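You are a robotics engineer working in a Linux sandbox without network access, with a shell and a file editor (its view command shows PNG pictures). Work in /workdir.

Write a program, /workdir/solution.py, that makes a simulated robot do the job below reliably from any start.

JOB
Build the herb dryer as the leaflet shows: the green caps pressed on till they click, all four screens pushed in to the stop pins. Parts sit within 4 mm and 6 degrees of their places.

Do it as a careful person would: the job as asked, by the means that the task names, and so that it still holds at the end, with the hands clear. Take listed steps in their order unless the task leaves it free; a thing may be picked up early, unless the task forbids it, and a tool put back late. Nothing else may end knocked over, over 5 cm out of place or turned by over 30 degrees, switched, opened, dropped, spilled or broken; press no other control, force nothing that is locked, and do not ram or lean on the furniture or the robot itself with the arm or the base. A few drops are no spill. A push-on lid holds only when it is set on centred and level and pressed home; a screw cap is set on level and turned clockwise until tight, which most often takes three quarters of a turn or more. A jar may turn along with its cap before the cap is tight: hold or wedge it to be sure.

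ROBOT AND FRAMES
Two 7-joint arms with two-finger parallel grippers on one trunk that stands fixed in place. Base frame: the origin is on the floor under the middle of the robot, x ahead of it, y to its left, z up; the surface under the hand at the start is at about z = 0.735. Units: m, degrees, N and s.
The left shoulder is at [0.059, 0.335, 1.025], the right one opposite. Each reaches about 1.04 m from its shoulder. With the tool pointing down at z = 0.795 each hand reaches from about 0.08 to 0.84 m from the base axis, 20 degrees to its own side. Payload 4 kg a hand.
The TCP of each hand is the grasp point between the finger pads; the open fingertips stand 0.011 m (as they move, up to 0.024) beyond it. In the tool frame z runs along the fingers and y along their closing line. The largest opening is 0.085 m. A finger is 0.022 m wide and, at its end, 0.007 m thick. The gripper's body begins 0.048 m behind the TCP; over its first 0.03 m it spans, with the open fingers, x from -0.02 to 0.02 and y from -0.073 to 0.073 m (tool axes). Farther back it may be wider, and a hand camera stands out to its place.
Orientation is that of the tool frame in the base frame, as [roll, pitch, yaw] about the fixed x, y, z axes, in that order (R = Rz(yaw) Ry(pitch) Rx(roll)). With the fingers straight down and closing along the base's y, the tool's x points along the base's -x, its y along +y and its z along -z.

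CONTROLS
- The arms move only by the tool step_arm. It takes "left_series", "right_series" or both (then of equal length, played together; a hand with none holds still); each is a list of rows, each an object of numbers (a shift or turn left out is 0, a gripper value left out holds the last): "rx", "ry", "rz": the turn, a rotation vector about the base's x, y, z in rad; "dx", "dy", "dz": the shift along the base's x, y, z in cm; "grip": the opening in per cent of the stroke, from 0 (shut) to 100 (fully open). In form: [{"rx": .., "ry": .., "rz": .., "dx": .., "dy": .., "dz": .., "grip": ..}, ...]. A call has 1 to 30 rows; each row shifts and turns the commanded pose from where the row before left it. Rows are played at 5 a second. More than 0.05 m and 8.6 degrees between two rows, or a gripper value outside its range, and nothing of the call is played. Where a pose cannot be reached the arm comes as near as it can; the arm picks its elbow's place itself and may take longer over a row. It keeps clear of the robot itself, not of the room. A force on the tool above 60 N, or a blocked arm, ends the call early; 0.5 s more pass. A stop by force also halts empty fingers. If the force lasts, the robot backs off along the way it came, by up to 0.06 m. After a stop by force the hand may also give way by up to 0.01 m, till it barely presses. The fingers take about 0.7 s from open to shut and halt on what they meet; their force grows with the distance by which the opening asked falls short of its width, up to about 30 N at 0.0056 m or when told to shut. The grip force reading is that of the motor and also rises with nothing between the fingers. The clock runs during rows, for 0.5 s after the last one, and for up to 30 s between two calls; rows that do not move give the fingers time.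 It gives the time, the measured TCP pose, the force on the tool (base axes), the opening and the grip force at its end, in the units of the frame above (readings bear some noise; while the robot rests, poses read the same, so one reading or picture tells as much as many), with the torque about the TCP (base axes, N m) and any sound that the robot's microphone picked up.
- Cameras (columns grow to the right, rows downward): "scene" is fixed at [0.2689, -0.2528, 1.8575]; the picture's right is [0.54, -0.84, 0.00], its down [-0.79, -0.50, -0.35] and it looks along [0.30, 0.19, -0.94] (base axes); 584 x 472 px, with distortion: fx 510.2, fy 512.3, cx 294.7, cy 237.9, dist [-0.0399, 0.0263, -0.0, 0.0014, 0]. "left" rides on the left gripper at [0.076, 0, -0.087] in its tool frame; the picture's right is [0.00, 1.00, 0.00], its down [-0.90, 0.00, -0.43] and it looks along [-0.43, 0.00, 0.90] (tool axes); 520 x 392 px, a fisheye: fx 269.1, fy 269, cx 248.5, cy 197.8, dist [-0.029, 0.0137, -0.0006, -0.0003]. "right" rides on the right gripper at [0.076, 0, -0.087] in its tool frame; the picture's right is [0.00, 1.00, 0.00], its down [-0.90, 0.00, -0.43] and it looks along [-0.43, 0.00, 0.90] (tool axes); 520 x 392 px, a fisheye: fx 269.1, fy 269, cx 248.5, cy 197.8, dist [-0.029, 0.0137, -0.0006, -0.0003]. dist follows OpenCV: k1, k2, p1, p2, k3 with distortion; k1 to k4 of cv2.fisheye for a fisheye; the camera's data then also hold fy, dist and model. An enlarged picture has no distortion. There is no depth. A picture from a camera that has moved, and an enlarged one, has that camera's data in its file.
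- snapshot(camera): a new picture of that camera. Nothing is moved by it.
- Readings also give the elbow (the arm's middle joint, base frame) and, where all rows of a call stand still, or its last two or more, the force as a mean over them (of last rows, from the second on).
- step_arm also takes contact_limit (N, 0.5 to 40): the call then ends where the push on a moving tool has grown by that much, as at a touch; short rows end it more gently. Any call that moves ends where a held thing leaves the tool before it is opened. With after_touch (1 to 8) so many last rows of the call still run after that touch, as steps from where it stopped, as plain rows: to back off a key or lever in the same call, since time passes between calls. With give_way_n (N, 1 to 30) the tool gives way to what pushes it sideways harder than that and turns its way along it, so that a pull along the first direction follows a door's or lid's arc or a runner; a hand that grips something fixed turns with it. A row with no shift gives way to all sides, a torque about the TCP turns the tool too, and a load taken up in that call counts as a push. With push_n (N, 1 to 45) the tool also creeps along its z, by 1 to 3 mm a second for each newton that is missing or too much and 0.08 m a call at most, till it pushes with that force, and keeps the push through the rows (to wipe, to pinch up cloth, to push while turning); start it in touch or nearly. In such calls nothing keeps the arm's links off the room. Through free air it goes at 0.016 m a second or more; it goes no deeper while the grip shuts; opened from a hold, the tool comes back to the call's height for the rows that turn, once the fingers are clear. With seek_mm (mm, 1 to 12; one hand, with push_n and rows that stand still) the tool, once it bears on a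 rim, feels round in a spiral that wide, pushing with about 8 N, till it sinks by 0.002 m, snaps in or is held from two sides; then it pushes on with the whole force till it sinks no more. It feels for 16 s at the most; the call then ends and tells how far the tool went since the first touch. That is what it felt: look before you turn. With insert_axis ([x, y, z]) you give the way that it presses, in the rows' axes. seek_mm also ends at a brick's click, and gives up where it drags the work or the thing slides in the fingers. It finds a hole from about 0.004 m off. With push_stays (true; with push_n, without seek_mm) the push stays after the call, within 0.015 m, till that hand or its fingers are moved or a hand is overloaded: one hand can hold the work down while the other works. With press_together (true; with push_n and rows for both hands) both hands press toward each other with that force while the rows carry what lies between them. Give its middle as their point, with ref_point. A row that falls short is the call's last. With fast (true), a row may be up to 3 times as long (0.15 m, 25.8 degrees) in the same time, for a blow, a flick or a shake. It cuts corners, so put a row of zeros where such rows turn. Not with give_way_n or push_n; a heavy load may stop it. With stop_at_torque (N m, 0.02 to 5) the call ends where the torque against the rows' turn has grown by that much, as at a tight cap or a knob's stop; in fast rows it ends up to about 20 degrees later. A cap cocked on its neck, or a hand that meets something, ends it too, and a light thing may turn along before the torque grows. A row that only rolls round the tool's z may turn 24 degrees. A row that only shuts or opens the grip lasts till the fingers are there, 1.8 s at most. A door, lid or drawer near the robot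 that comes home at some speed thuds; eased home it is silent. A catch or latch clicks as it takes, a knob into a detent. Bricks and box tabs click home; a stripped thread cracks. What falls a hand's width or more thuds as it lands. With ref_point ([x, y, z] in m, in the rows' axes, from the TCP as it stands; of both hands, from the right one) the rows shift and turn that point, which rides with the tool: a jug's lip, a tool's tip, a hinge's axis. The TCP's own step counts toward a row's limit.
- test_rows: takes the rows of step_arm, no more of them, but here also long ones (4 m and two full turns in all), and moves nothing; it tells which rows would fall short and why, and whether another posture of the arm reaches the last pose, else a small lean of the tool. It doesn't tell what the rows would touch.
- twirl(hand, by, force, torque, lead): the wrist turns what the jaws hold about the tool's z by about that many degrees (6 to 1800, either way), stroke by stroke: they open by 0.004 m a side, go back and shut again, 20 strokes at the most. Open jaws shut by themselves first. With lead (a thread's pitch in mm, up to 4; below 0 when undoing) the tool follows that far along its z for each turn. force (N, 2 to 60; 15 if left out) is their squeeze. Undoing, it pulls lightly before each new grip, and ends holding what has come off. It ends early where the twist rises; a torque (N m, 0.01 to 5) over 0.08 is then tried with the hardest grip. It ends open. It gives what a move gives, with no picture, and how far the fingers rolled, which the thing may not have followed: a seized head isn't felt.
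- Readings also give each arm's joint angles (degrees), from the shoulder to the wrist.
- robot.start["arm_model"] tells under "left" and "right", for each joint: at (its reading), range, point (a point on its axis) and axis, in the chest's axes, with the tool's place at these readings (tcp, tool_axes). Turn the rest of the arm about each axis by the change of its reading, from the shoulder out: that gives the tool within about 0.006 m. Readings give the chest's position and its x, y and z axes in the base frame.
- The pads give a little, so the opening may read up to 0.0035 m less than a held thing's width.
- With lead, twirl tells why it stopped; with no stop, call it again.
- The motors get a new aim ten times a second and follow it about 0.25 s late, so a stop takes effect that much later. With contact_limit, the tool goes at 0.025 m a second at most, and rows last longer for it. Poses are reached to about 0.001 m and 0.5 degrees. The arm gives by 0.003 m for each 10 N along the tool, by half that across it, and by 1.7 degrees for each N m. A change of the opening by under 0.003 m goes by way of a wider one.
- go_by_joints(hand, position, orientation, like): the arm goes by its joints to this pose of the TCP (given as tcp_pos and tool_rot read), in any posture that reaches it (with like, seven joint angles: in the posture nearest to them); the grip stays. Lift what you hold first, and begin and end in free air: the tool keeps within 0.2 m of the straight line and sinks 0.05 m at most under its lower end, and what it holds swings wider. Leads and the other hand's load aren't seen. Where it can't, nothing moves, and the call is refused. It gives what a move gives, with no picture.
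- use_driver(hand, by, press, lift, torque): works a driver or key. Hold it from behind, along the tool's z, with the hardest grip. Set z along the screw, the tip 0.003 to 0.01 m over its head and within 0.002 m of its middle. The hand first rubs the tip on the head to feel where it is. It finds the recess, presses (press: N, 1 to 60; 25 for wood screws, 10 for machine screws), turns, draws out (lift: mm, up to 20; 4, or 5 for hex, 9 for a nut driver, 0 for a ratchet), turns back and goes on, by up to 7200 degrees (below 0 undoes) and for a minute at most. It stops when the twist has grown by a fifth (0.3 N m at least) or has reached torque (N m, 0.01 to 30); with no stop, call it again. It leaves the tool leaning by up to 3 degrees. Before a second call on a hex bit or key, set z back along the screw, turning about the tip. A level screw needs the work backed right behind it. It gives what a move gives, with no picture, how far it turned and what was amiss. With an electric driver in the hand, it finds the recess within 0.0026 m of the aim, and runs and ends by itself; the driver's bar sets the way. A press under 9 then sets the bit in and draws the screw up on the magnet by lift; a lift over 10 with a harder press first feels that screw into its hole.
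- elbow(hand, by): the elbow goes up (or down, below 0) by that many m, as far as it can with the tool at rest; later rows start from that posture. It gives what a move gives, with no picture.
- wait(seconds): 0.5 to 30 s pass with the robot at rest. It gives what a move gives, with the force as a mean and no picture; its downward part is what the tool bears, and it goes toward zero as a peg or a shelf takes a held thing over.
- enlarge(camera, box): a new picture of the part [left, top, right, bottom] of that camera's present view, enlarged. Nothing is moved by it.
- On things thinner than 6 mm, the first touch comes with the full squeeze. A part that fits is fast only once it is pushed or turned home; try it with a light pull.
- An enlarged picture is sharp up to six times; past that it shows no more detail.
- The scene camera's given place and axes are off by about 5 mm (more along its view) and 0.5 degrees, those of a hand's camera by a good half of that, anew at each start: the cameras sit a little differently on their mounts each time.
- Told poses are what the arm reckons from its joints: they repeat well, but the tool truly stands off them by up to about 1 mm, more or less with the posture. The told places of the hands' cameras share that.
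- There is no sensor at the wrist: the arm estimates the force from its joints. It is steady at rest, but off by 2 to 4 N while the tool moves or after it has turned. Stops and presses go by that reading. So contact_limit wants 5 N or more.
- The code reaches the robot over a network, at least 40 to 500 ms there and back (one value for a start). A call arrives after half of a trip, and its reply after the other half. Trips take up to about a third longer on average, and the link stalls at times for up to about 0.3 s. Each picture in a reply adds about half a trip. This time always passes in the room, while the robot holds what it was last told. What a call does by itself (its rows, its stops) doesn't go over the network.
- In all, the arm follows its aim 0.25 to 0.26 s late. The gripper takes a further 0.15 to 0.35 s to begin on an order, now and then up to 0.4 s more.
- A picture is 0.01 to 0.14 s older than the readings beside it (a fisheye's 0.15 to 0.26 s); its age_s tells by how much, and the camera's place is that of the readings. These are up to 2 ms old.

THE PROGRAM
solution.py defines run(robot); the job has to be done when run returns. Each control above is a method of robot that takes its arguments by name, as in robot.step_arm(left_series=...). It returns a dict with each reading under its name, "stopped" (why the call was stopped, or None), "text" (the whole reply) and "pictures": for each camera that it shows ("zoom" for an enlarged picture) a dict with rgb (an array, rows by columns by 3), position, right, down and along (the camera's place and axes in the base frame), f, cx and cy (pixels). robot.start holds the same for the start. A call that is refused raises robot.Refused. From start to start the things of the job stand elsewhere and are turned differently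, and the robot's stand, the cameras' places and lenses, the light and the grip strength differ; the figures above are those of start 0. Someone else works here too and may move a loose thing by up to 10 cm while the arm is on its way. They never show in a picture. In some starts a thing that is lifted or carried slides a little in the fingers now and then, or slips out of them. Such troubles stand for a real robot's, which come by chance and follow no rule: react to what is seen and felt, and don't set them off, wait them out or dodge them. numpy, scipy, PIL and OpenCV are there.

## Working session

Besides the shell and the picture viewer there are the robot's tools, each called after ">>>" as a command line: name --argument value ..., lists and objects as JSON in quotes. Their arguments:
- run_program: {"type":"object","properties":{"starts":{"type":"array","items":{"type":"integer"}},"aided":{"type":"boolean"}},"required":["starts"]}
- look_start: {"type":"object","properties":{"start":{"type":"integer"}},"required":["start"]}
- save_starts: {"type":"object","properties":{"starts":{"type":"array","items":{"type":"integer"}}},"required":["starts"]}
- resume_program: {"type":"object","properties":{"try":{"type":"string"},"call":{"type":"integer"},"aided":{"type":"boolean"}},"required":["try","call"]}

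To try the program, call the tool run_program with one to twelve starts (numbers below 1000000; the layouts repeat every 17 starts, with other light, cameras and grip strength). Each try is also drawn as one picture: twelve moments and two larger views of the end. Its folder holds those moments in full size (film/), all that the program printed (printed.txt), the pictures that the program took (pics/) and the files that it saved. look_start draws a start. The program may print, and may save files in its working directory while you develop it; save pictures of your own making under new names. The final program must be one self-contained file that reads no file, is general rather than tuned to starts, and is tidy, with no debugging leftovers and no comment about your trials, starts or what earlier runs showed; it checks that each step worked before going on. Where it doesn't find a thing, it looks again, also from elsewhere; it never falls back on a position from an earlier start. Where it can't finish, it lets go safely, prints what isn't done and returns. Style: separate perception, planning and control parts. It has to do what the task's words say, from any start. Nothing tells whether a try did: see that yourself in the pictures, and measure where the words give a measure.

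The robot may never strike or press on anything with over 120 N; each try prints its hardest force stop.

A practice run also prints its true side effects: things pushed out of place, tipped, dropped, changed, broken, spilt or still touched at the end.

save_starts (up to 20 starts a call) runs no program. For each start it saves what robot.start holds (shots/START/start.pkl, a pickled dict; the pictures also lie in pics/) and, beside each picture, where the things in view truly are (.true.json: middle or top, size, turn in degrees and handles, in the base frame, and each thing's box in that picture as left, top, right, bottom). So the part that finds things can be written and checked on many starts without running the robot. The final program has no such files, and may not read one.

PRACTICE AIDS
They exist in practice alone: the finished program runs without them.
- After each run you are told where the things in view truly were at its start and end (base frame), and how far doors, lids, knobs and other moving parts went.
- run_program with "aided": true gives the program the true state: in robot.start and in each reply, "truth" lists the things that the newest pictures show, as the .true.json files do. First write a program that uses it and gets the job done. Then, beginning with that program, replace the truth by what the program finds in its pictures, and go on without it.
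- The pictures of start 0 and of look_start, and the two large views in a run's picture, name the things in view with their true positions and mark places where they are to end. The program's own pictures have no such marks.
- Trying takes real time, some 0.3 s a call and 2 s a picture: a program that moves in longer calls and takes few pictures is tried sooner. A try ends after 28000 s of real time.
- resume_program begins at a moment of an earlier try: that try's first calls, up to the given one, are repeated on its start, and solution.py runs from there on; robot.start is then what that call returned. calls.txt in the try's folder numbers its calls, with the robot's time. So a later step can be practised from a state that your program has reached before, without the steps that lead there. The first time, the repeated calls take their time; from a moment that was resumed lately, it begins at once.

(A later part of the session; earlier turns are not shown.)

>>> run_program --starts '[19,20,25,30,27,29,32,23,24,43,50,38]' --aided true

```text
start 19: the program ran to its end; ended at 1589 s after 992 calls; force stops 0; side effects: none; picture: runs/018_start19/film.png
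truly, at the start (base frame, m): side frame middle [0.681, 0.349, 0.837], turned -90.0 degrees; top rail middle [0.451, 0.003, 0.745], turned -90.0 degrees; stop pin middle [0.567, 0.357, 0.839], turned -90.0 degrees; side frame middle [0.681, -0.318, 0.837], turned 90.0 degrees; top rail middle [0.496, 0.016, 0.75], turned -90.0 degrees; stop pin middle [0.565, -0.325, 0.839], turned -90.0 degrees; gauze screen middle [0.534, 0.231, 0.752], turned -90.0 degrees; gauze screen middle [0.534, -0.199, 0.752], turned -90.0 degrees; gauze screen middle [0.723, 0.23, 0.752], turned -151.0 degrees; gauze screen middle [0.716, -0.207, 0.752], turned 8.0 degrees; green cap middle [0.668, 0.506, 0.744], turned -170.0 degrees; green cap middle [0.705, -0.374, 0.753], turned -138.0 degrees; green cap middle [0.707, 0.468, 0.744], turned 89.0 degrees; green cap middle [0.622, -0.475, 0.744], turned -94.0 degrees; dryer work board middle [0.611, 0.016, 0.762], turned -90.0 degrees; dryer base middle [0.671, 0.016, 0.757], turned -90.0 degrees
truly, at the end (base frame, m): side frame middle [0.672, 0.091, 0.845], turned -90.0 degrees; top rail middle [0.625, 0.015, 0.923], turned -90.0 degrees; stop pin middle [0.535, 0.011, 0.75], turned -11.0 degrees; side frame middle [0.672, -0.06, 0.845], turned 90.0 degrees; top rail middle [0.721, 0.015, 0.923], turned -90.0 degrees; stop pin middle [0.72, -0.02, 0.849], turned 17.0 degrees; gauze screen middle [0.535, 0.231, 0.752], turned -90.0 degrees; gauze screen middle [0.534, -0.199, 0.752], turned -90.0 degrees; gauze screen middle [0.724, 0.23, 0.752], turned -151.0 degrees; gauze screen middle [0.716, -0.207, 0.752], turned 8.0 degrees; green cap middle [0.624, 0.096, 0.938], turned 160.0 degrees; green cap middle [0.72, -0.065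, 0.938], turned -47.0 degrees; green cap middle [0.72, 0.095, 0.938], turned 89.0 degrees; green cap middle [0.624, -0.064, 0.938], turned -4.0 degrees; dryer work board middle [0.611, 0.016, 0.762], turned -90.0 degrees; dryer base middle [0.672, 0.016, 0.757], turned -90.0 degrees
left stop pin: the stop pin does not sit in the fingers as it should
left stop pin: no grasp brings the stop pin to its place
left stop pin: no grasp brings the stop pin to its place
left stop pin: no grasp brings the stop pin to its place
left stop pin: the fingers did not close on the stop pin
left stop pin: no grasp brings the stop pin to its place
                            ^^^^^^^^^^^^^^^^^^^^^^^^^^^^^^^^^^^^^^^
RuntimeError: too many setbacks

calls 992 clock 1589 real 3477 cpu 474

start 20: the program ran to its end; ended at 1812 s after 922 calls; force stops 0; side effects: none; picture: runs/018_start20/film.png
truly, at the start (base frame, m): side frame middle [0.481, 0.249, 0.837], turned -90.0 degrees; top rail middle [0.317, -0.105, 0.75], turned -83.0 degrees; stop pin middle [0.367, 0.257, 0.839], turned -90.0 degrees; side frame middle [0.481, -0.418, 0.837], turned 90.0 degrees; top rail middle [0.263, -0.103, 0.75], turned -87.0 degrees; stop pin middle [0.365, -0.425, 0.839], turned -90.0 degrees; gauze screen middle [0.334, 0.131, 0.752], turned -90.0 degrees; gauze screen middle [0.334, -0.299, 0.752], turned -90.0 degrees; gauze screen middle [0.488, 0.131, 0.752], turned -90.0 degrees; gauze screen middle [0.488, -0.299, 0.752], turned -90.0 degrees; green cap middle [0.354, 0.405, 0.744], turned -153.0 degrees; green cap middle [0.585, -0.54, 0.744], turned 167.0 degrees; green cap middle [0.32, 0.364, 0.744], turned -172.0 degrees; green cap middle [0.489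, -0.465, 0.753], turned 132.0 degrees; dryer base middle [0.471, -0.084, 0.757], turned -90.0 degrees; dryer leaflet middle [0.765, -0.215, 0.868], turned -84.0 degrees
truly, at the end (base frame, m): side frame middle [0.471, -0.008, 0.845], turned -90.0 degrees; top rail middle [0.52, -0.085, 0.923], turned -90.0 degrees; stop pin middle [0.521, -0.05, 0.849], turned 15.0 degrees; side frame middle [0.472, -0.16, 0.845], turned 90.0 degrees; top rail middle [0.424, -0.085, 0.923], turned -90.0 degrees; stop pin middle [0.521, -0.121, 0.85], turned 38.0 degrees; gauze screen middle [0.456, -0.083, 0.852], turned -90.0 degrees; gauze screen middle [0.456, -0.084, 0.884], turned -90.0 degrees; gauze screen middle [0.455, -0.085, 0.788], turned -90.0 degrees; gauze screen middle [0.455, -0.085, 0.82], turned -90.0 degrees; green cap middle [0.423, -0.004, 0.938], turned 72.0 degrees; green cap middle [0.52, -0.165, 0.938], turned -148.0 degrees; green cap middle [0.519, -0.004, 0.938], turned 22.0 degrees; green cap middle [0.424, -0.165, 0.938], turned -153.0 degrees
The herb dryer is built.
calls 922 clock 1812 real 3418 cpu 465

start 25: the program ran to its end; ended at 2101 s after 1103 calls; force stops 0; side effects: none; picture: runs/018_start25/film.png
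truly, at the start (base frame, m): side frame middle [0.531, 0.199, 0.837], turned -90.0 degrees; top rail middle [0.401, -0.134, 0.75], turned -90.0 degrees; stop pin middle [0.417, 0.207, 0.839], turned -90.0 degrees; side frame middle [0.531, -0.468, 0.837], turned 90.0 degrees; top rail middle [0.291, -0.172, 0.741], turned -88.0 degrees; stop pin middle [0.415, -0.475, 0.839], turned -90.0 degrees; gauze screen middle [0.384, 0.081, 0.752], turned -90.0 degrees; gauze screen middle [0.384, -0.349, 0.752], turned -90.0 degrees; gauze screen middle [0.538, 0.081, 0.752], turned -90.0 degrees; gauze screen middle [0.538, -0.349, 0.752], turned -90.0 degrees; green cap middle [0.315, 0.187, 0.753], turned -86.0 degrees; green cap middle [0.522, -0.547, 0.744], turned -5.0 degrees; green cap middle [0.341, 0.331, 0.744], turned 94.0 degrees; green cap middle [0.286, -0.302, 0.744], turned 25.0 degrees; dryer base middle [0.521, -0.134, 0.757], turned -90.0 degrees; dryer work board middle [0.461, -0.134, 0.762], turned -90.0 degrees
truly, at the end (base frame, m): side frame middle [0.521, -0.058, 0.845], turned -90.0 degrees; top rail middle [0.57, -0.134, 0.923], turned -90.0 degrees; stop pin middle [0.571, -0.1, 0.849], turned 165.0 degrees; side frame middle [0.522, -0.21, 0.845], turned 90.0 degrees; top rail middle [0.474, -0.134, 0.923], turned -90.0 degrees; stop pin middle [0.571, -0.171, 0.85], turned 40.0 degrees; gauze screen middle [0.505, -0.133, 0.852], turned -90.0 degrees; gauze screen middle [0.502, -0.134, 0.884], turned -90.0 degrees; gauze screen middle [0.505, -0.133, 0.788], turned -90.0 degrees; gauze screen middle [0.505, -0.134, 0.82], turned -90.0 degrees; green cap middle [0.473, -0.054, 0.938], turned -131.0 degrees; green cap middle [0.57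, -0.215, 0.938], turned 134.0 degrees; green cap middle [0.569, -0.054, 0.938], turned 169.0 degrees; green cap middle [0.474, -0.215, 0.938], turned 129.0 degrees
right stop pin: the stop pin left the fingers
right stop pin: the stop pin is not where it was
right stop pin: the stop pin left the fingers
The herb dryer is built.
calls 1103 clock 2101 real 3913 cpu 541

start 30: the program ran to its end; ended at 2014 s after 1036 calls; force stops 0; side effects: none; picture: runs/018_start30/film.png
truly, at the start (base frame, m): side frame middle [0.531, 0.399, 0.837], turned -90.0 degrees; top rail middle [0.401, 0.066, 0.75], turned -90.0 degrees; stop pin middle [0.417, 0.407, 0.839], turned -90.0 degrees; side frame middle [0.531, -0.268, 0.837], turned 90.0 degrees; top rail middle [0.322, 0.068, 0.75], turned -93.0 degrees; stop pin middle [0.415, -0.275, 0.839], turned -90.0 degrees; gauze screen middle [0.384, 0.281, 0.752], turned -90.0 degrees; gauze screen middle [0.384, -0.149, 0.752], turned -90.0 degrees; gauze screen middle [0.538, 0.281, 0.752], turned -90.0 degrees; gauze screen middle [0.538, -0.149, 0.752], turned -90.0 degrees; green cap middle [0.336, 0.462, 0.753], turned -175.0 degrees; green cap middle [0.313, -0.399, 0.744], turned 37.0 degrees; green cap middle [0.585, 0.525, 0.744], turned -135.0 degrees; green cap middle [0.629, -0.307, 0.746], turned -141.0 degrees; dryer base middle [0.521, 0.066, 0.757], turned -90.0 degrees; dryer work board middle [0.461, 0.066, 0.762], turned -90.0 degrees
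truly, at the end (base frame, m): side frame middle [0.521, 0.142, 0.845], turned -90.0 degrees; top rail middle [0.57, 0.066, 0.923], turned -90.0 degrees; stop pin middle [0.571, 0.099, 0.849], turned -46.0 degrees; side frame middle [0.521, -0.01, 0.845], turned 90.0 degrees; top rail middle [0.473, 0.066, 0.923], turned -90.0 degrees; stop pin middle [0.571, 0.031, 0.849], turned -2.0 degrees; gauze screen middle [0.505, 0.066, 0.852], turned -90.0 degrees; gauze screen middle [0.505, 0.066, 0.884], turned -90.0 degrees; gauze screen middle [0.505, 0.066, 0.788], turned -90.0 degrees; gauze screen middle [0.505, 0.065, 0.82], turned -90.0 degrees; green cap middle [0.473, 0.146, 0.938], turned -178.0 degrees; green cap middle [0.569, -0.015, 0.938], turned -173.0 degrees; green cap middle [0.569, 0.146, 0.938], turned 180.0 degrees; green cap middle [0.473, -0.015, 0.938], turned 95.0 degrees; door lever middle [0.039, 0.722, 1.021], turned to -0.0 degrees (shut 0.0, open 40.0)
truly, parts that move: door lever turns from 0 (shut) to 40 (open) degrees: -0 at the start, -0 to -0 on the way, -0 at the end
solution.py:2443: UserWarning: Gimbal lock detected. Setting third angle to zero since it is not possible to uniquely determine all angles.
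  if after: _log(name.upper(), '->', after(s, r, *a))
The herb dryer is built.
calls 1036 clock 2014 real 3897 cpu 559

start 27: the program ran to its end; ended at 1875 s after 925 calls; force stops 0; side effects: none; picture: runs/018_start27/film.png
truly, at the start (base frame, m): side frame middle [0.581, 0.249, 0.837], turned -90.0 degrees; top rail middle [0.412, -0.081, 0.75], turned 98.0 degrees; stop pin middle [0.467, 0.257, 0.839], turned -90.0 degrees; side frame middle [0.581, -0.417, 0.837], turned 90.0 degrees; top rail middle [0.34, -0.009, 0.741], turned -88.0 degrees; stop pin middle [0.465, -0.425, 0.839], turned -90.0 degrees; gauze screen middle [0.434, 0.131, 0.752], turned -90.0 degrees; gauze screen middle [0.434, -0.299, 0.752], turned -90.0 degrees; gauze screen middle [0.588, 0.131, 0.752], turned -90.0 degrees; gauze screen middle [0.588, -0.299, 0.752], turned -90.0 degrees; green cap middle [0.472, 0.367, 0.744], turned 110.0 degrees; green cap middle [0.588, -0.478, 0.753], turned 107.0 degrees; green cap middle [0.566, 0.315, 0.753], turned -141.0 degrees; green cap middle [0.471, -0.547, 0.744], turned 129.0 degrees; dryer base middle [0.571, -0.084, 0.757], turned -90.0 degrees; dryer work board middle [0.511, -0.084, 0.762], turned -90.0 degrees
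truly, at the end (base frame, m): side frame middle [0.571, -0.008, 0.845], turned -90.0 degrees; top rail middle [0.62, -0.084, 0.923], turned 90.0 degrees; stop pin middle [0.621, -0.049, 0.85], turned 165.0 degrees; side frame middle [0.571, -0.16, 0.845], turned 90.0 degrees; top rail middle [0.524, -0.084, 0.923], turned -90.0 degrees; stop pin middle [0.621, -0.119, 0.85], turned 6.0 degrees; gauze screen middle [0.556, -0.084, 0.852], turned -90.0 degrees; gauze screen middle [0.556, -0.084, 0.884], turned -90.0 degrees; gauze screen middle [0.555, -0.085, 0.788], turned -90.0 degrees; gauze screen middle [0.555, -0.084, 0.82], turned -90.0 degrees; green cap middle [0.523, -0.003, 0.938], turned 2.0 degrees; green cap middle [0.619, -0.164, 0.938], turned 152.0 degrees; green cap middle [0.619, -0.004, 0.938], turned -79.0 degrees; green cap middle [0.523, -0.164, 0.938], turned -170.0 degrees
left cap of the front rail: the green cap is not where it was
The herb dryer is built.
calls 925 clock 1875 real 3587 cpu 470

start 29: the program ran to its end; ended at 2765 s after 1300 calls; force stops 0; side effects: none; picture: runs/018_start29/film.png
truly, at the start (base frame, m): side frame middle [0.581, 0.349, 0.837], turned -90.0 degrees; top rail middle [0.451, 0.016, 0.75], turned -90.0 degrees; stop pin middle [0.467, 0.357, 0.839], turned -90.0 degrees; side frame middle [0.581, -0.318, 0.837], turned 90.0 degrees; top rail middle [0.372, -0.001, 0.75], turned -110.0 degrees; stop pin middle [0.465, -0.325, 0.839], turned -90.0 degrees; gauze screen middle [0.434, 0.231, 0.752], turned -90.0 degrees; gauze screen middle [0.434, -0.199, 0.752], turned -90.0 degrees; gauze screen middle [0.588, 0.231, 0.752], turned -90.0 degrees; gauze screen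 middle [0.588, -0.199, 0.752], turned -90.0 degrees; green cap middle [0.392, 0.461, 0.744], turned 76.0 degrees; green cap middle [0.524, -0.451, 0.744], turned 80.0 degrees; green cap middle [0.344, 0.123, 0.744], turned 23.0 degrees; green cap middle [0.529, -0.498, 0.744], turned -20.0 degrees; dryer base middle [0.571, 0.016, 0.757], turned -90.0 degrees; dryer work board middle [0.511, 0.016, 0.762], turned -90.0 degrees
truly, at the end (base frame, m): side frame middle [0.673, 0.093, 0.843], turned -90.0 degrees; top rail middle [0.724, 0.017, 0.918], turned -90.0 degrees; stop pin middle [0.72, 0.051, 0.845], turned -174.0 degrees; side frame middle [0.673, -0.059, 0.843], turned 90.0 degrees; top rail middle [0.629, 0.017, 0.923], turned -90.0 degrees; stop pin middle [0.722, -0.018, 0.845], turned 13.0 degrees; gauze screen middle [0.549, 0.017, 0.804], turned -89.0 degrees; gauze screen middle [0.547, 0.02, 0.82], turned -89.0 degrees; gauze screen middle [0.594, 0.017, 0.782], turned -90.0 degrees; gauze screen middle [0.548, 0.016, 0.788], turned -89.0 degrees; green cap middle [0.629, 0.098, 0.938], turned -13.0 degrees; green cap middle [0.725, -0.063, 0.934], turned 169.0 degrees; green cap middle [0.725, 0.098, 0.934], turned 114.0 degrees; green cap middle [0.629, -0.063, 0.938], turned 10.0 degrees; dryer work board middle [0.512, 0.016, 0.762], turned -90.0 degrees; dryer base middle [0.669, 0.017, 0.755], turned -90.0 degrees
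screen 1: the screen is not where it was
screen 1: the screen is not where it was
screen 1: the screen is not where it was
screen 1: no hand gets at the screen
screen 1: the screen is not where it was
screen 3: the screen is not where it was
                            ^^^^^^^^^^^^^^^^^^^^^^^^^^^^^^^^^^^^^^^
RuntimeError: too many setbacks

calls 1300 clock 2764 real 4430 cpu 601

start 32: the program ran to its end; ended at 1663 s after 902 calls; force stops 0; side effects: none; picture: runs/018_start32/film.png
truly, at the start (base frame, m): side frame middle [0.581, 0.299, 0.837], turned -90.0 degrees; top rail middle [0.451, -0.034, 0.75], turned -90.0 degrees; stop pin middle [0.467, 0.307, 0.839], turned -90.0 degrees; side frame middle [0.581, -0.368, 0.837], turned 90.0 degrees; top rail middle [0.396, -0.034, 0.75], turned -90.0 degrees; stop pin middle [0.465, -0.375, 0.839], turned -90.0 degrees; gauze screen middle [0.434, 0.181, 0.752], turned -90.0 degrees; gauze screen middle [0.434, -0.249, 0.752], turned -90.0 degrees; gauze screen middle [0.588, 0.181, 0.752], turned -90.0 degrees; gauze screen middle [0.588, -0.249, 0.752], turned -90.0 degrees; green cap middle [0.411, 0.427, 0.744], turned -14.0 degrees; green cap middle [0.719, -0.438, 0.744], turned -23.0 degrees; green cap middle [0.363, 0.324, 0.753], turned 12.0 degrees; green cap middle [0.363, -0.359, 0.753], turned -109.0 degrees; dryer work board middle [0.511, -0.034, 0.762], turned -90.0 degrees; dryer base middle [0.571, -0.034, 0.757], turned -90.0 degrees
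truly, at the end (base frame, m): side frame middle [0.571, 0.042, 0.845], turned -90.0 degrees; top rail middle [0.62, -0.034, 0.923], turned -90.0 degrees; stop pin middle [0.621, 0.002, 0.85], turned 172.0 degrees; side frame middle [0.571, -0.11, 0.845], turned 90.0 degrees; top rail middle [0.523, -0.034, 0.923], turned -90.0 degrees; stop pin middle [0.621, -0.069, 0.849], turned -15.0 degrees; gauze screen middle [0.555, -0.034, 0.852], turned -90.0 degrees; gauze screen middle [0.555, -0.035, 0.884], turned -90.0 degrees; gauze screen middle [0.555, -0.033, 0.788], turned -90.0 degrees; gauze screen middle [0.555, -0.034, 0.82], turned -90.0 degrees; green cap middle [0.523, 0.047, 0.938], turned -59.0 degrees; green cap middle [0.619, -0.115, 0.938], turned -8.0 degrees; green cap middle [0.619, 0.046, 0.938], turned -64.0 degrees; green cap middle [0.523, -0.115, 0.938], turned -80.0 degrees
front rail: the fingers did not close on the top rail
The herb dryer is built.
calls 902 clock 1663 real 3260 cpu 465

start 23: the program ran to its end; ended at 602 s after 262 calls; force stops 0; side effects: dryer side1 is still touched; picture: runs/018_start23/film.png
truly, at the start (base frame, m): side frame middle [0.531, 0.349, 0.837], turned -90.0 degrees; top rail middle [0.401, 0.016, 0.75], turned -90.0 degrees; stop pin middle [0.417, 0.357, 0.839], turned -90.0 degrees; side frame middle [0.531, -0.317, 0.837], turned 90.0 degrees; top rail middle [0.346, 0.016, 0.75], turned -90.0 degrees; stop pin middle [0.415, -0.325, 0.839], turned -90.0 degrees; gauze screen middle [0.384, 0.231, 0.752], turned -90.0 degrees; gauze screen middle [0.384, -0.199, 0.752], turned -90.0 degrees; gauze screen middle [0.538, 0.231, 0.752], turned -90.0 degrees;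 gauze screen middle [0.538, -0.199, 0.752], turned -90.0 degrees; green cap middle [0.502, 0.458, 0.744], turned -127.0 degrees; green cap middle [0.362, -0.489, 0.744], turned -9.0 degrees; green cap middle [0.313, 0.129, 0.753], turned -179.0 degrees; green cap middle [0.313, -0.361, 0.753], turned 84.0 degrees; dryer base middle [0.521, 0.016, 0.757], turned -90.0 degrees; dryer work board middle [0.461, 0.016, 0.762], turned -90.0 degrees
truly, at the end (base frame, m): side frame middle [0.531, 0.352, 0.837], turned -90.0 degrees; top rail middle [0.401, 0.016, 0.75], turned -90.0 degrees; stop pin middle [0.417, 0.357, 0.839], turned -90.0 degrees; side frame middle [0.297, -0.423, 1.008], turned 180.0 degrees; top rail middle [0.346, 0.016, 0.75], turned -90.0 degrees; stop pin middle [0.415, -0.325, 0.839], turned -90.0 degrees; gauze screen middle [0.384, 0.231, 0.752], turned -90.0 degrees; gauze screen middle [0.384, -0.199, 0.752], turned -90.0 degrees; gauze screen middle [0.538, 0.231, 0.752], turned -90.0 degrees; gauze screen middle [0.538, -0.199, 0.752], turned -90.0 degrees; green cap middle [0.502, 0.458, 0.744], turned -127.0 degrees; green cap middle [0.362, -0.489, 0.744], turned -9.0 degrees; green cap middle [0.313, 0.129, 0.753], turned -179.0 degrees; green cap middle [0.313, -0.361, 0.753], turned 84.0 degrees
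right side frame: the side frame does not go in
right side frame: there is no place to lay a part down
right side frame: there is no place to lay a part down
right side frame: there is no place to lay a part down
right side frame: there is no place to lay a part down
right side frame: there is no place to lay a part down
right side frame: there is no place to lay a part down
While standing clear: there is no place to lay a part down
Stopped because the right side frame could not be fitted. Not done: right side frame, left side frame, rear rail, front rail, right cap of the rear rail, left cap of the rear rail, right cap of the front rail, left cap of the front rail, right stop pin, left stop pin, screen 1, screen 2, screen 3, screen 4.
calls 262 clock 602 real 1457 cpu 190

start 24: the program ran to its end; ended at 2236 s after 1129 calls; force stops 0; side effects: none; picture: runs/018_start24/film.png
truly, at the start (base frame, m): side frame middle [0.631, 0.249, 0.837], turned -90.0 degrees; top rail middle [0.501, -0.084, 0.75], turned -90.0 degrees; stop pin middle [0.517, 0.257, 0.839], turned -90.0 degrees; side frame middle [0.631, -0.418, 0.837], turned 90.0 degrees; top rail middle [0.446, -0.084, 0.75], turned -90.0 degrees; stop pin middle [0.515, -0.425, 0.839], turned -90.0 degrees; gauze screen middle [0.484, 0.131, 0.752], turned -90.0 degrees; gauze screen middle [0.484, -0.299, 0.752], turned -90.0 degrees; gauze screen middle [0.638, 0.131, 0.752], turned -90.0 degrees; gauze screen middle [0.724, -0.284, 0.751], turned -174.0 degrees; green cap middle [0.765, 0.075, 0.744], turned -101.0 degrees; green cap middle [0.549, -0.461, 0.753], turned 57.0 degrees; green cap middle [0.4, 0.242, 0.744], turned -37.0 degrees; green cap middle [0.496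, -0.495, 0.744], turned 178.0 degrees; dryer work board middle [0.561, -0.084, 0.762], turned -90.0 degrees; dryer base middle [0.621, -0.084, 0.757], turned -90.0 degrees
truly, at the end (base frame, m): side frame middle [0.621, -0.008, 0.845], turned -90.0 degrees; top rail middle [0.67, -0.085, 0.923], turned -90.0 degrees; stop pin middle [0.671, -0.049, 0.849], turned 176.0 degrees; side frame middle [0.621, -0.16, 0.845], turned 90.0 degrees; top rail middle [0.574, -0.084, 0.923], turned -90.0 degrees; stop pin middle [0.671, -0.12, 0.849], turned -135.0 degrees; gauze screen middle [0.605, -0.085, 0.82], turned -90.0 degrees; gauze screen middle [0.605, -0.085, 0.852], turned -90.0 degrees; gauze screen middle [0.605, -0.084, 0.788], turned -90.0 degrees; gauze screen middle [0.605, -0.084, 0.884], turned -90.0 degrees; green cap middle [0.573, -0.004, 0.938], turned -131.0 degrees; green cap middle [0.669, -0.165, 0.938], turned -170.0 degrees; green cap middle [0.669, -0.004, 0.938], turned -38.0 degrees; green cap middle [0.573, -0.165, 0.938], turned -153.0 degrees
right cap of the rear rail: the green cap is not where it was
The herb dryer is built.
calls 1129 clock 2235 real 4119 cpu 600

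start 43: the program ran to its end; ended at 2010 s after 975 calls; force stops 0; side effects: none; picture: runs/018_start43/film.png
truly, at the start (base frame, m): side frame middle [0.531, 0.399, 0.837], turned -90.0 degrees; top rail middle [0.379, 0.049, 0.75], turned -93.0 degrees; stop pin middle [0.417, 0.407, 0.839], turned -90.0 degrees; side frame middle [0.531, -0.268, 0.837], turned 90.0 degrees; top rail middle [0.671, 0.003, 0.741], turned -98.0 degrees; stop pin middle [0.415, -0.275, 0.839], turned -90.0 degrees; gauze screen middle [0.348, 0.269, 0.752], turned 83.0 degrees; gauze screen middle [0.384, -0.149, 0.752], turned -90.0 degrees; gauze screen middle [0.522, 0.273, 0.752], turned -169.0 degrees; gauze screen middle [0.538, -0.149, 0.752], turned -90.0 degrees; green cap middle [0.357, 0.522, 0.744], turned 56.0 degrees; green cap middle [0.484, -0.403, 0.744], turned -62.0 degrees; green cap middle [0.387, -0.331, 0.753], turned 87.0 degrees; dryer work board middle [0.461, 0.066, 0.762], turned -90.0 degrees; dryer base middle [0.521, 0.066, 0.757], turned -90.0 degrees
truly, at the end (base frame, m): side frame middle [0.521, 0.142, 0.845], turned -90.0 degrees; top rail middle [0.474, 0.065, 0.923], turned -90.0 degrees; stop pin middle [0.571, 0.1, 0.85], turned -45.0 degrees; side frame middle [0.522, -0.01, 0.845], turned 90.0 degrees; top rail middle [0.57, 0.065, 0.923], turned -90.0 degrees; stop pin middle [0.571, 0.03, 0.85], turned 15.0 degrees; gauze screen middle [0.506, 0.066, 0.884], turned -90.0 degrees; gauze screen middle [0.506, 0.067, 0.82], turned -90.0 degrees; gauze screen middle [0.506, 0.066, 0.852], turned -90.0 degrees; gauze screen middle [0.505, 0.067, 0.788], turned -90.0 degrees; green cap middle [0.473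, 0.146, 0.938], turned -18.0 degrees; green cap middle [0.569, -0.015, 0.938], turned -17.0 degrees; green cap middle [0.569, 0.146, 0.938], turned 110.0 degrees; green cap middle [0.473, -0.014, 0.938], turned 101.0 degrees; door lever middle [0.039, 0.722, 1.021], turned to -0.0 degrees (shut 0.0, open 40.0)
truly, parts that move: door lever turns from 0 (shut) to 40 (open) degrees: -0 at the start, -0 to -0 on the way, -0 at the end
The herb dryer is built.
calls 975 clock 2009 real 3886 cpu 562

start 50: the program ran to its end; ended at 2031 s after 949 calls; force stops 0; side effects: none; picture: runs/018_start50/film.png
truly, at the start (base frame, m): side frame middle [0.531, 0.249, 0.837], turned -90.0 degrees; top rail middle [0.401, -0.084, 0.75], turned -90.0 degrees; stop pin middle [0.417, 0.257, 0.839], turned -90.0 degrees; side frame middle [0.531, -0.417, 0.837], turned 90.0 degrees; top rail middle [0.346, -0.084, 0.75], turned -90.0 degrees; stop pin middle [0.415, -0.425, 0.839], turned -90.0 degrees; gauze screen middle [0.384, 0.131, 0.752], turned -90.0 degrees; gauze screen middle [0.384, -0.299, 0.752], turned -90.0 degrees; gauze screen middle [0.538, 0.131, 0.752], turned -90.0 degrees; gauze screen middle [0.538, -0.299, 0.752], turned -90.0 degrees; green cap middle [0.64, 0.097, 0.744], turned -83.0 degrees; green cap middle [0.471, -0.534, 0.744], turned 82.0 degrees; green cap middle [0.644, 0.293, 0.744], turned -30.0 degrees; green cap middle [0.366, -0.593, 0.744], turned -66.0 degrees; dryer base middle [0.521, -0.084, 0.757], turned -90.0 degrees; dryer work board middle [0.461, -0.084, 0.762], turned -90.0 degrees
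truly, at the end (base frame, m): side frame middle [0.521, -0.008, 0.845], turned -90.0 degrees; top rail middle [0.57, -0.084, 0.923], turned -90.0 degrees; stop pin middle [0.571, -0.048, 0.849], turned 176.0 degrees; side frame middle [0.522, -0.16, 0.845], turned 90.0 degrees; top rail middle [0.473, -0.085, 0.923], turned -90.0 degrees; stop pin middle [0.571, -0.119, 0.85], turned 30.0 degrees; gauze screen middle [0.505, -0.083, 0.884], turned -90.0 degrees; gauze screen middle [0.505, -0.083, 0.852], turned -90.0 degrees; gauze screen middle [0.505, -0.083, 0.82], turned -90.0 degrees; gauze screen middle [0.505, -0.084, 0.788], turned -90.0 degrees; green cap middle [0.473, -0.003, 0.938], turned -83.0 degrees; green cap middle [0.57, -0.165, 0.938], turned 157.0 degrees; green cap middle [0.569, -0.004, 0.938], turned 27.0 degrees; green cap middle [0.474, -0.165, 0.938], turned 39.0 degrees
solution.py:2443: UserWarning: Gimbal lock detected. Setting third angle to zero since it is not possible to uniquely determine all angles.
  if after: _log(name.upper(), '->', after(s, r, *a))
The herb dryer is built.
calls 949 clock 2031 real 3823 cpu 510

start 38: the program ran to its end; ended at 1451 s after 703 calls; force stops 0; side effects: none; picture: runs/018_start38/film.png
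truly, at the start (base frame, m): side frame middle [0.631, 0.249, 0.837], turned -90.0 degrees; top rail middle [0.507, -0.071, 0.75], turned -95.0 degrees; stop pin middle [0.517, 0.257, 0.839], turned -90.0 degrees; side frame middle [0.631, -0.418, 0.837], turned 90.0 degrees; top rail middle [0.446, -0.084, 0.75], turned -90.0 degrees; stop pin middle [0.515, -0.425, 0.839], turned -90.0 degrees; gauze screen middle [0.484, 0.131, 0.752], turned -90.0 degrees; gauze screen middle [0.47, -0.33, 0.752], turned -174.0 degrees; gauze screen middle [0.638, 0.131, 0.752], turned -90.0 degrees; gauze screen middle [0.66, -0.309, 0.752], turned 162.0 degrees; green cap middle [0.539, 0.296, 0.753], turned -140.0 degrees; green cap middle [0.609, -0.558, 0.744], turned 83.0 degrees; green cap middle [0.428, 0.251, 0.753], turned -90.0 degrees; green cap middle [0.478, -0.54, 0.744], turned -37.0 degrees; dryer work board middle [0.561, -0.084, 0.762], turned -90.0 degrees; dryer base middle [0.621, -0.084, 0.757], turned -90.0 degrees
truly, at the end (base frame, m): side frame middle [0.621, -0.008, 0.845], turned -90.0 degrees; top rail middle [0.669, -0.084, 0.923], turned -90.0 degrees; stop pin middle [0.517, 0.257, 0.839], turned -90.0 degrees; side frame middle [0.621, -0.16, 0.845], turned 90.0 degrees; top rail middle [0.574, -0.085, 0.923], turned -90.0 degrees; stop pin middle [0.515, -0.425, 0.839], turned -90.0 degrees; gauze screen middle [0.484, 0.131, 0.752], turned -90.0 degrees; gauze screen middle [0.47, -0.33, 0.752], turned -174.0 degrees; gauze screen middle [0.638, 0.131, 0.752], turned -90.0 degrees; gauze screen middle [0.66, -0.309, 0.752], turned 162.0 degrees; green cap middle [0.573, -0.004, 0.938], turned -96.0 degrees; green cap middle [0.669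, -0.165, 0.938], turned 129.0 degrees; green cap middle [0.669, -0.004, 0.938], turned -60.0 degrees; green cap middle [0.478, -0.54, 0.744], turned -37.0 degrees; dryer work board middle [0.561, -0.084, 0.762], turned -90.0 degrees; dryer base middle [0.621, -0.084, 0.757], turned -90.0 degrees
right cap of the rear rail: the green cap is not where it was
right cap of the front rail: no green cap that fits is in sight
right cap of the front rail: no green cap that fits is in sight
right cap of the front rail: no green cap that fits is in sight
right cap of the front rail: no green cap that fits is in sight
right cap of the front rail: no green cap that fits is in sight
                            ^^^^^^^^^^^^^^^^^^^^^^^^^^^^^^^^^^^^^^^
RuntimeError: too many setbacks

calls 703 clock 1451 real 3095 cpu 552
```

```bash
cd /workdir; cat sm.sh; cat lg.py; grep -n "truth dryer base\|=====\|SETBACK" runs/018_start29/log.txt | cut -c1-170 | tail -50
```

```text
#!/bin/bash
# short story of a run
for r in "$@"; do echo "== $r"; grep -E "SETBACK|FIT_PART|NEXT_TRANSFER ->|ENTERED|PASS_GATE|SNAP_ON ->|CHECK_A|leant|sound|hear|REFUSED|CRASH" /workdir/runs/$r/log.txt | python3 -c "
import sys,re
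o=''
for l in sys.stdin:
    n=l.split()[0][1:];l=l.split('] ',1)[1].strip()
    if l.startswith('FIT_PART'): o+='\n'+n+' '+''.join(w[0] for w in l.split('===== ')[1].replace('of the ','').split())+':'
    elif l.startswith('NEXT'): w=l.split();o+=' '+w[2][0]+w[3]+' '+w[4][4:]+('*' if 'STAGE' in l else '')
    elif l.startswith('PASS'): o+=' G' if 'True' in l else ' miss' if 'False' in l else ''
    elif 'MEASURE_ENTERED' in l and 'seated=' not in l: pass
    elif 'ENTERED' in l: o+=' '+l.split('seated=')[1][0]+l.split(' off')[1]
    elif 'SETBACK' in l: o+=' !!'+n+l[10:]
    elif l.startswith('>'): o+=' <'+n+' '+re.sub(r'.*(sound|hear)','',l)[:40].strip()+'>'
    else: o+=' '+l[:60]
print(o.strip())"; done
"""python3 lg.py RUN from to [regex to drop]: compact log"""
import sys,re
a,b=int(sys.argv[2]),int(sys.argv[3]);drop=sys.argv[4] if len(sys.argv)>4 else 'XXXX';last=None
for l in open(f'/workdir/runs/{sys.argv[1]}/log.txt'):
    m=re.match(r'\[(\d+) \d+s\] *(.*)',l)
    if not m or not a<=int(m[1])<=b or re.search(drop,m[2]): continue
    t=m[2].replace('contact_limit=','L').replace('go_by_joints','J').replace('side frame','frame').replace('green cap','cap').replace('top rail','rail').replace('stop pin','pin').replace('gauze ','').replace('-0.0','0').replace(' 0.0',' 0').replace('(0.0','(0').replace('-0 ','0 ').replace('-0)','0)')
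    t=re.sub(r'stopped in row (\d+) \(\w+ hand\): the force on the tool changed.*',r'TOUCH\1',t)
    if t.startswith('truth'): t=re.sub(r'-?\d\.\d+(?=[,)])',lambda x:str(round(float(x[0])*1000)),m[2]).replace(',','').replace('truth side ','T ').replace('truth green ','T ').replace('truth top ','T ').replace('truth stop ','T ').replace('truth gauze ','T ')
    if t.startswith('fit'):
        k=[float(x) for x in re.findall(r'-?\d+\.?\d*',t.split('(',1)[-1])][:3]
        if last and last[0]==m[1] and max(abs(x-y) for x,y in zip(k,last[1]))<0.3: continue
        last=m[1],k;t=t[4:]
    print(m[1],t.replace('> ',''))
18:[1 7s]   truth dryer base (0.571, 0.016, 0.757) -90.0 0
83:[54 126s] FIT_PART ===== right side frame
159:[109 247s] FIT_PART ===== left side frame
248:[165 350s] FIT_PART ===== rear rail
370:[234 469s] FIT_PART ===== front rail
513:[313 609s] FIT_PART ===== right cap of the rear rail
598:[353 686s] FIT_PART ===== left cap of the rear rail
682:[394 762s] FIT_PART ===== right cap of the front rail
764:[433 830s] FIT_PART ===== left cap of the front rail
843:[475 912s] FIT_PART ===== right stop pin
954:[548 1040s] FIT_PART ===== left stop pin
1066:[617 1162s] FIT_PART ===== screen 1
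1178:[662 1283s]   truth dryer base (0.575, 0.016, 0.757) -90.0 0
1191:[663 1284s]   truth dryer base (0.579, 0.016, 0.757) -90.0 0
1204:[664 1286s]   truth dryer base (0.582, 0.016, 0.757) -90.0 0
1217:[665 1287s]   truth dryer base (0.584, 0.016, 0.757) -90.0 0
1230:[666 1289s]   truth dryer base (0.59, 0.016, 0.757) -90.0 0
1243:[667 1290s]   truth dryer base (0.592, 0.017, 0.757) -90.0 0
1246:[670 1293s]   truth dryer base (0.593, 0.017, 0.757) -90.0 0
1269:[672 1300s]   truth dryer base (0.629, 0.017, 0.756) -89.0 1
1346:[710 1393s] SETBACK in pick the screen is not where it was
1367:[730 1433s] FIT_PART ===== screen 1
1411:[759 1508s] SETBACK in pick the screen is not where it was
1431:[778 1547s] FIT_PART ===== screen 1
1472:[807 1623s] SETBACK in pick the screen is not where it was
1491:[826 1663s] FIT_PART ===== screen 1
1591:[870 1782s]   truth dryer base (0.633, 0.016, 0.756) -90.0 1
1605:[871 1784s]   truth dryer base (0.634, 0.016, 0.756) -90.0 1
1619:[872 1787s]   truth dryer base (0.663, 0.017, 0.755) -90.0 6
1633:[873 1789s]   truth dryer base (0.668, 0.017, 0.754) -90.0 6
1640:[874 1790s]   truth dryer base (0.669, 0.017, 0.754) -90.0 5
1701:[905 1859s] SETBACK in fit_part no hand gets at the screen
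1722:[925 1906s] FIT_PART ===== screen 1
1788:[964 2000s]   truth dryer base (0.668, 0.017, 0.755) -90.0 3
1856:[1003 2093s] SETBACK in pick the screen is not where it was
1875:[1022 2131s] FIT_PART ===== screen 1
1936:[1061 2226s]   truth dryer base (0.669, 0.017, 0.755) -90.0 3
1996:[1094 2299s] FIT_PART ===== screen 2
2240:[1223 2590s] FIT_PART ===== screen 3
2342:[1272 2698s]   truth dryer base (0.669, 0.017, 0.755) -90.0 2
2392:[1300 2764s] SETBACK in inspect the screen is not where it was
```

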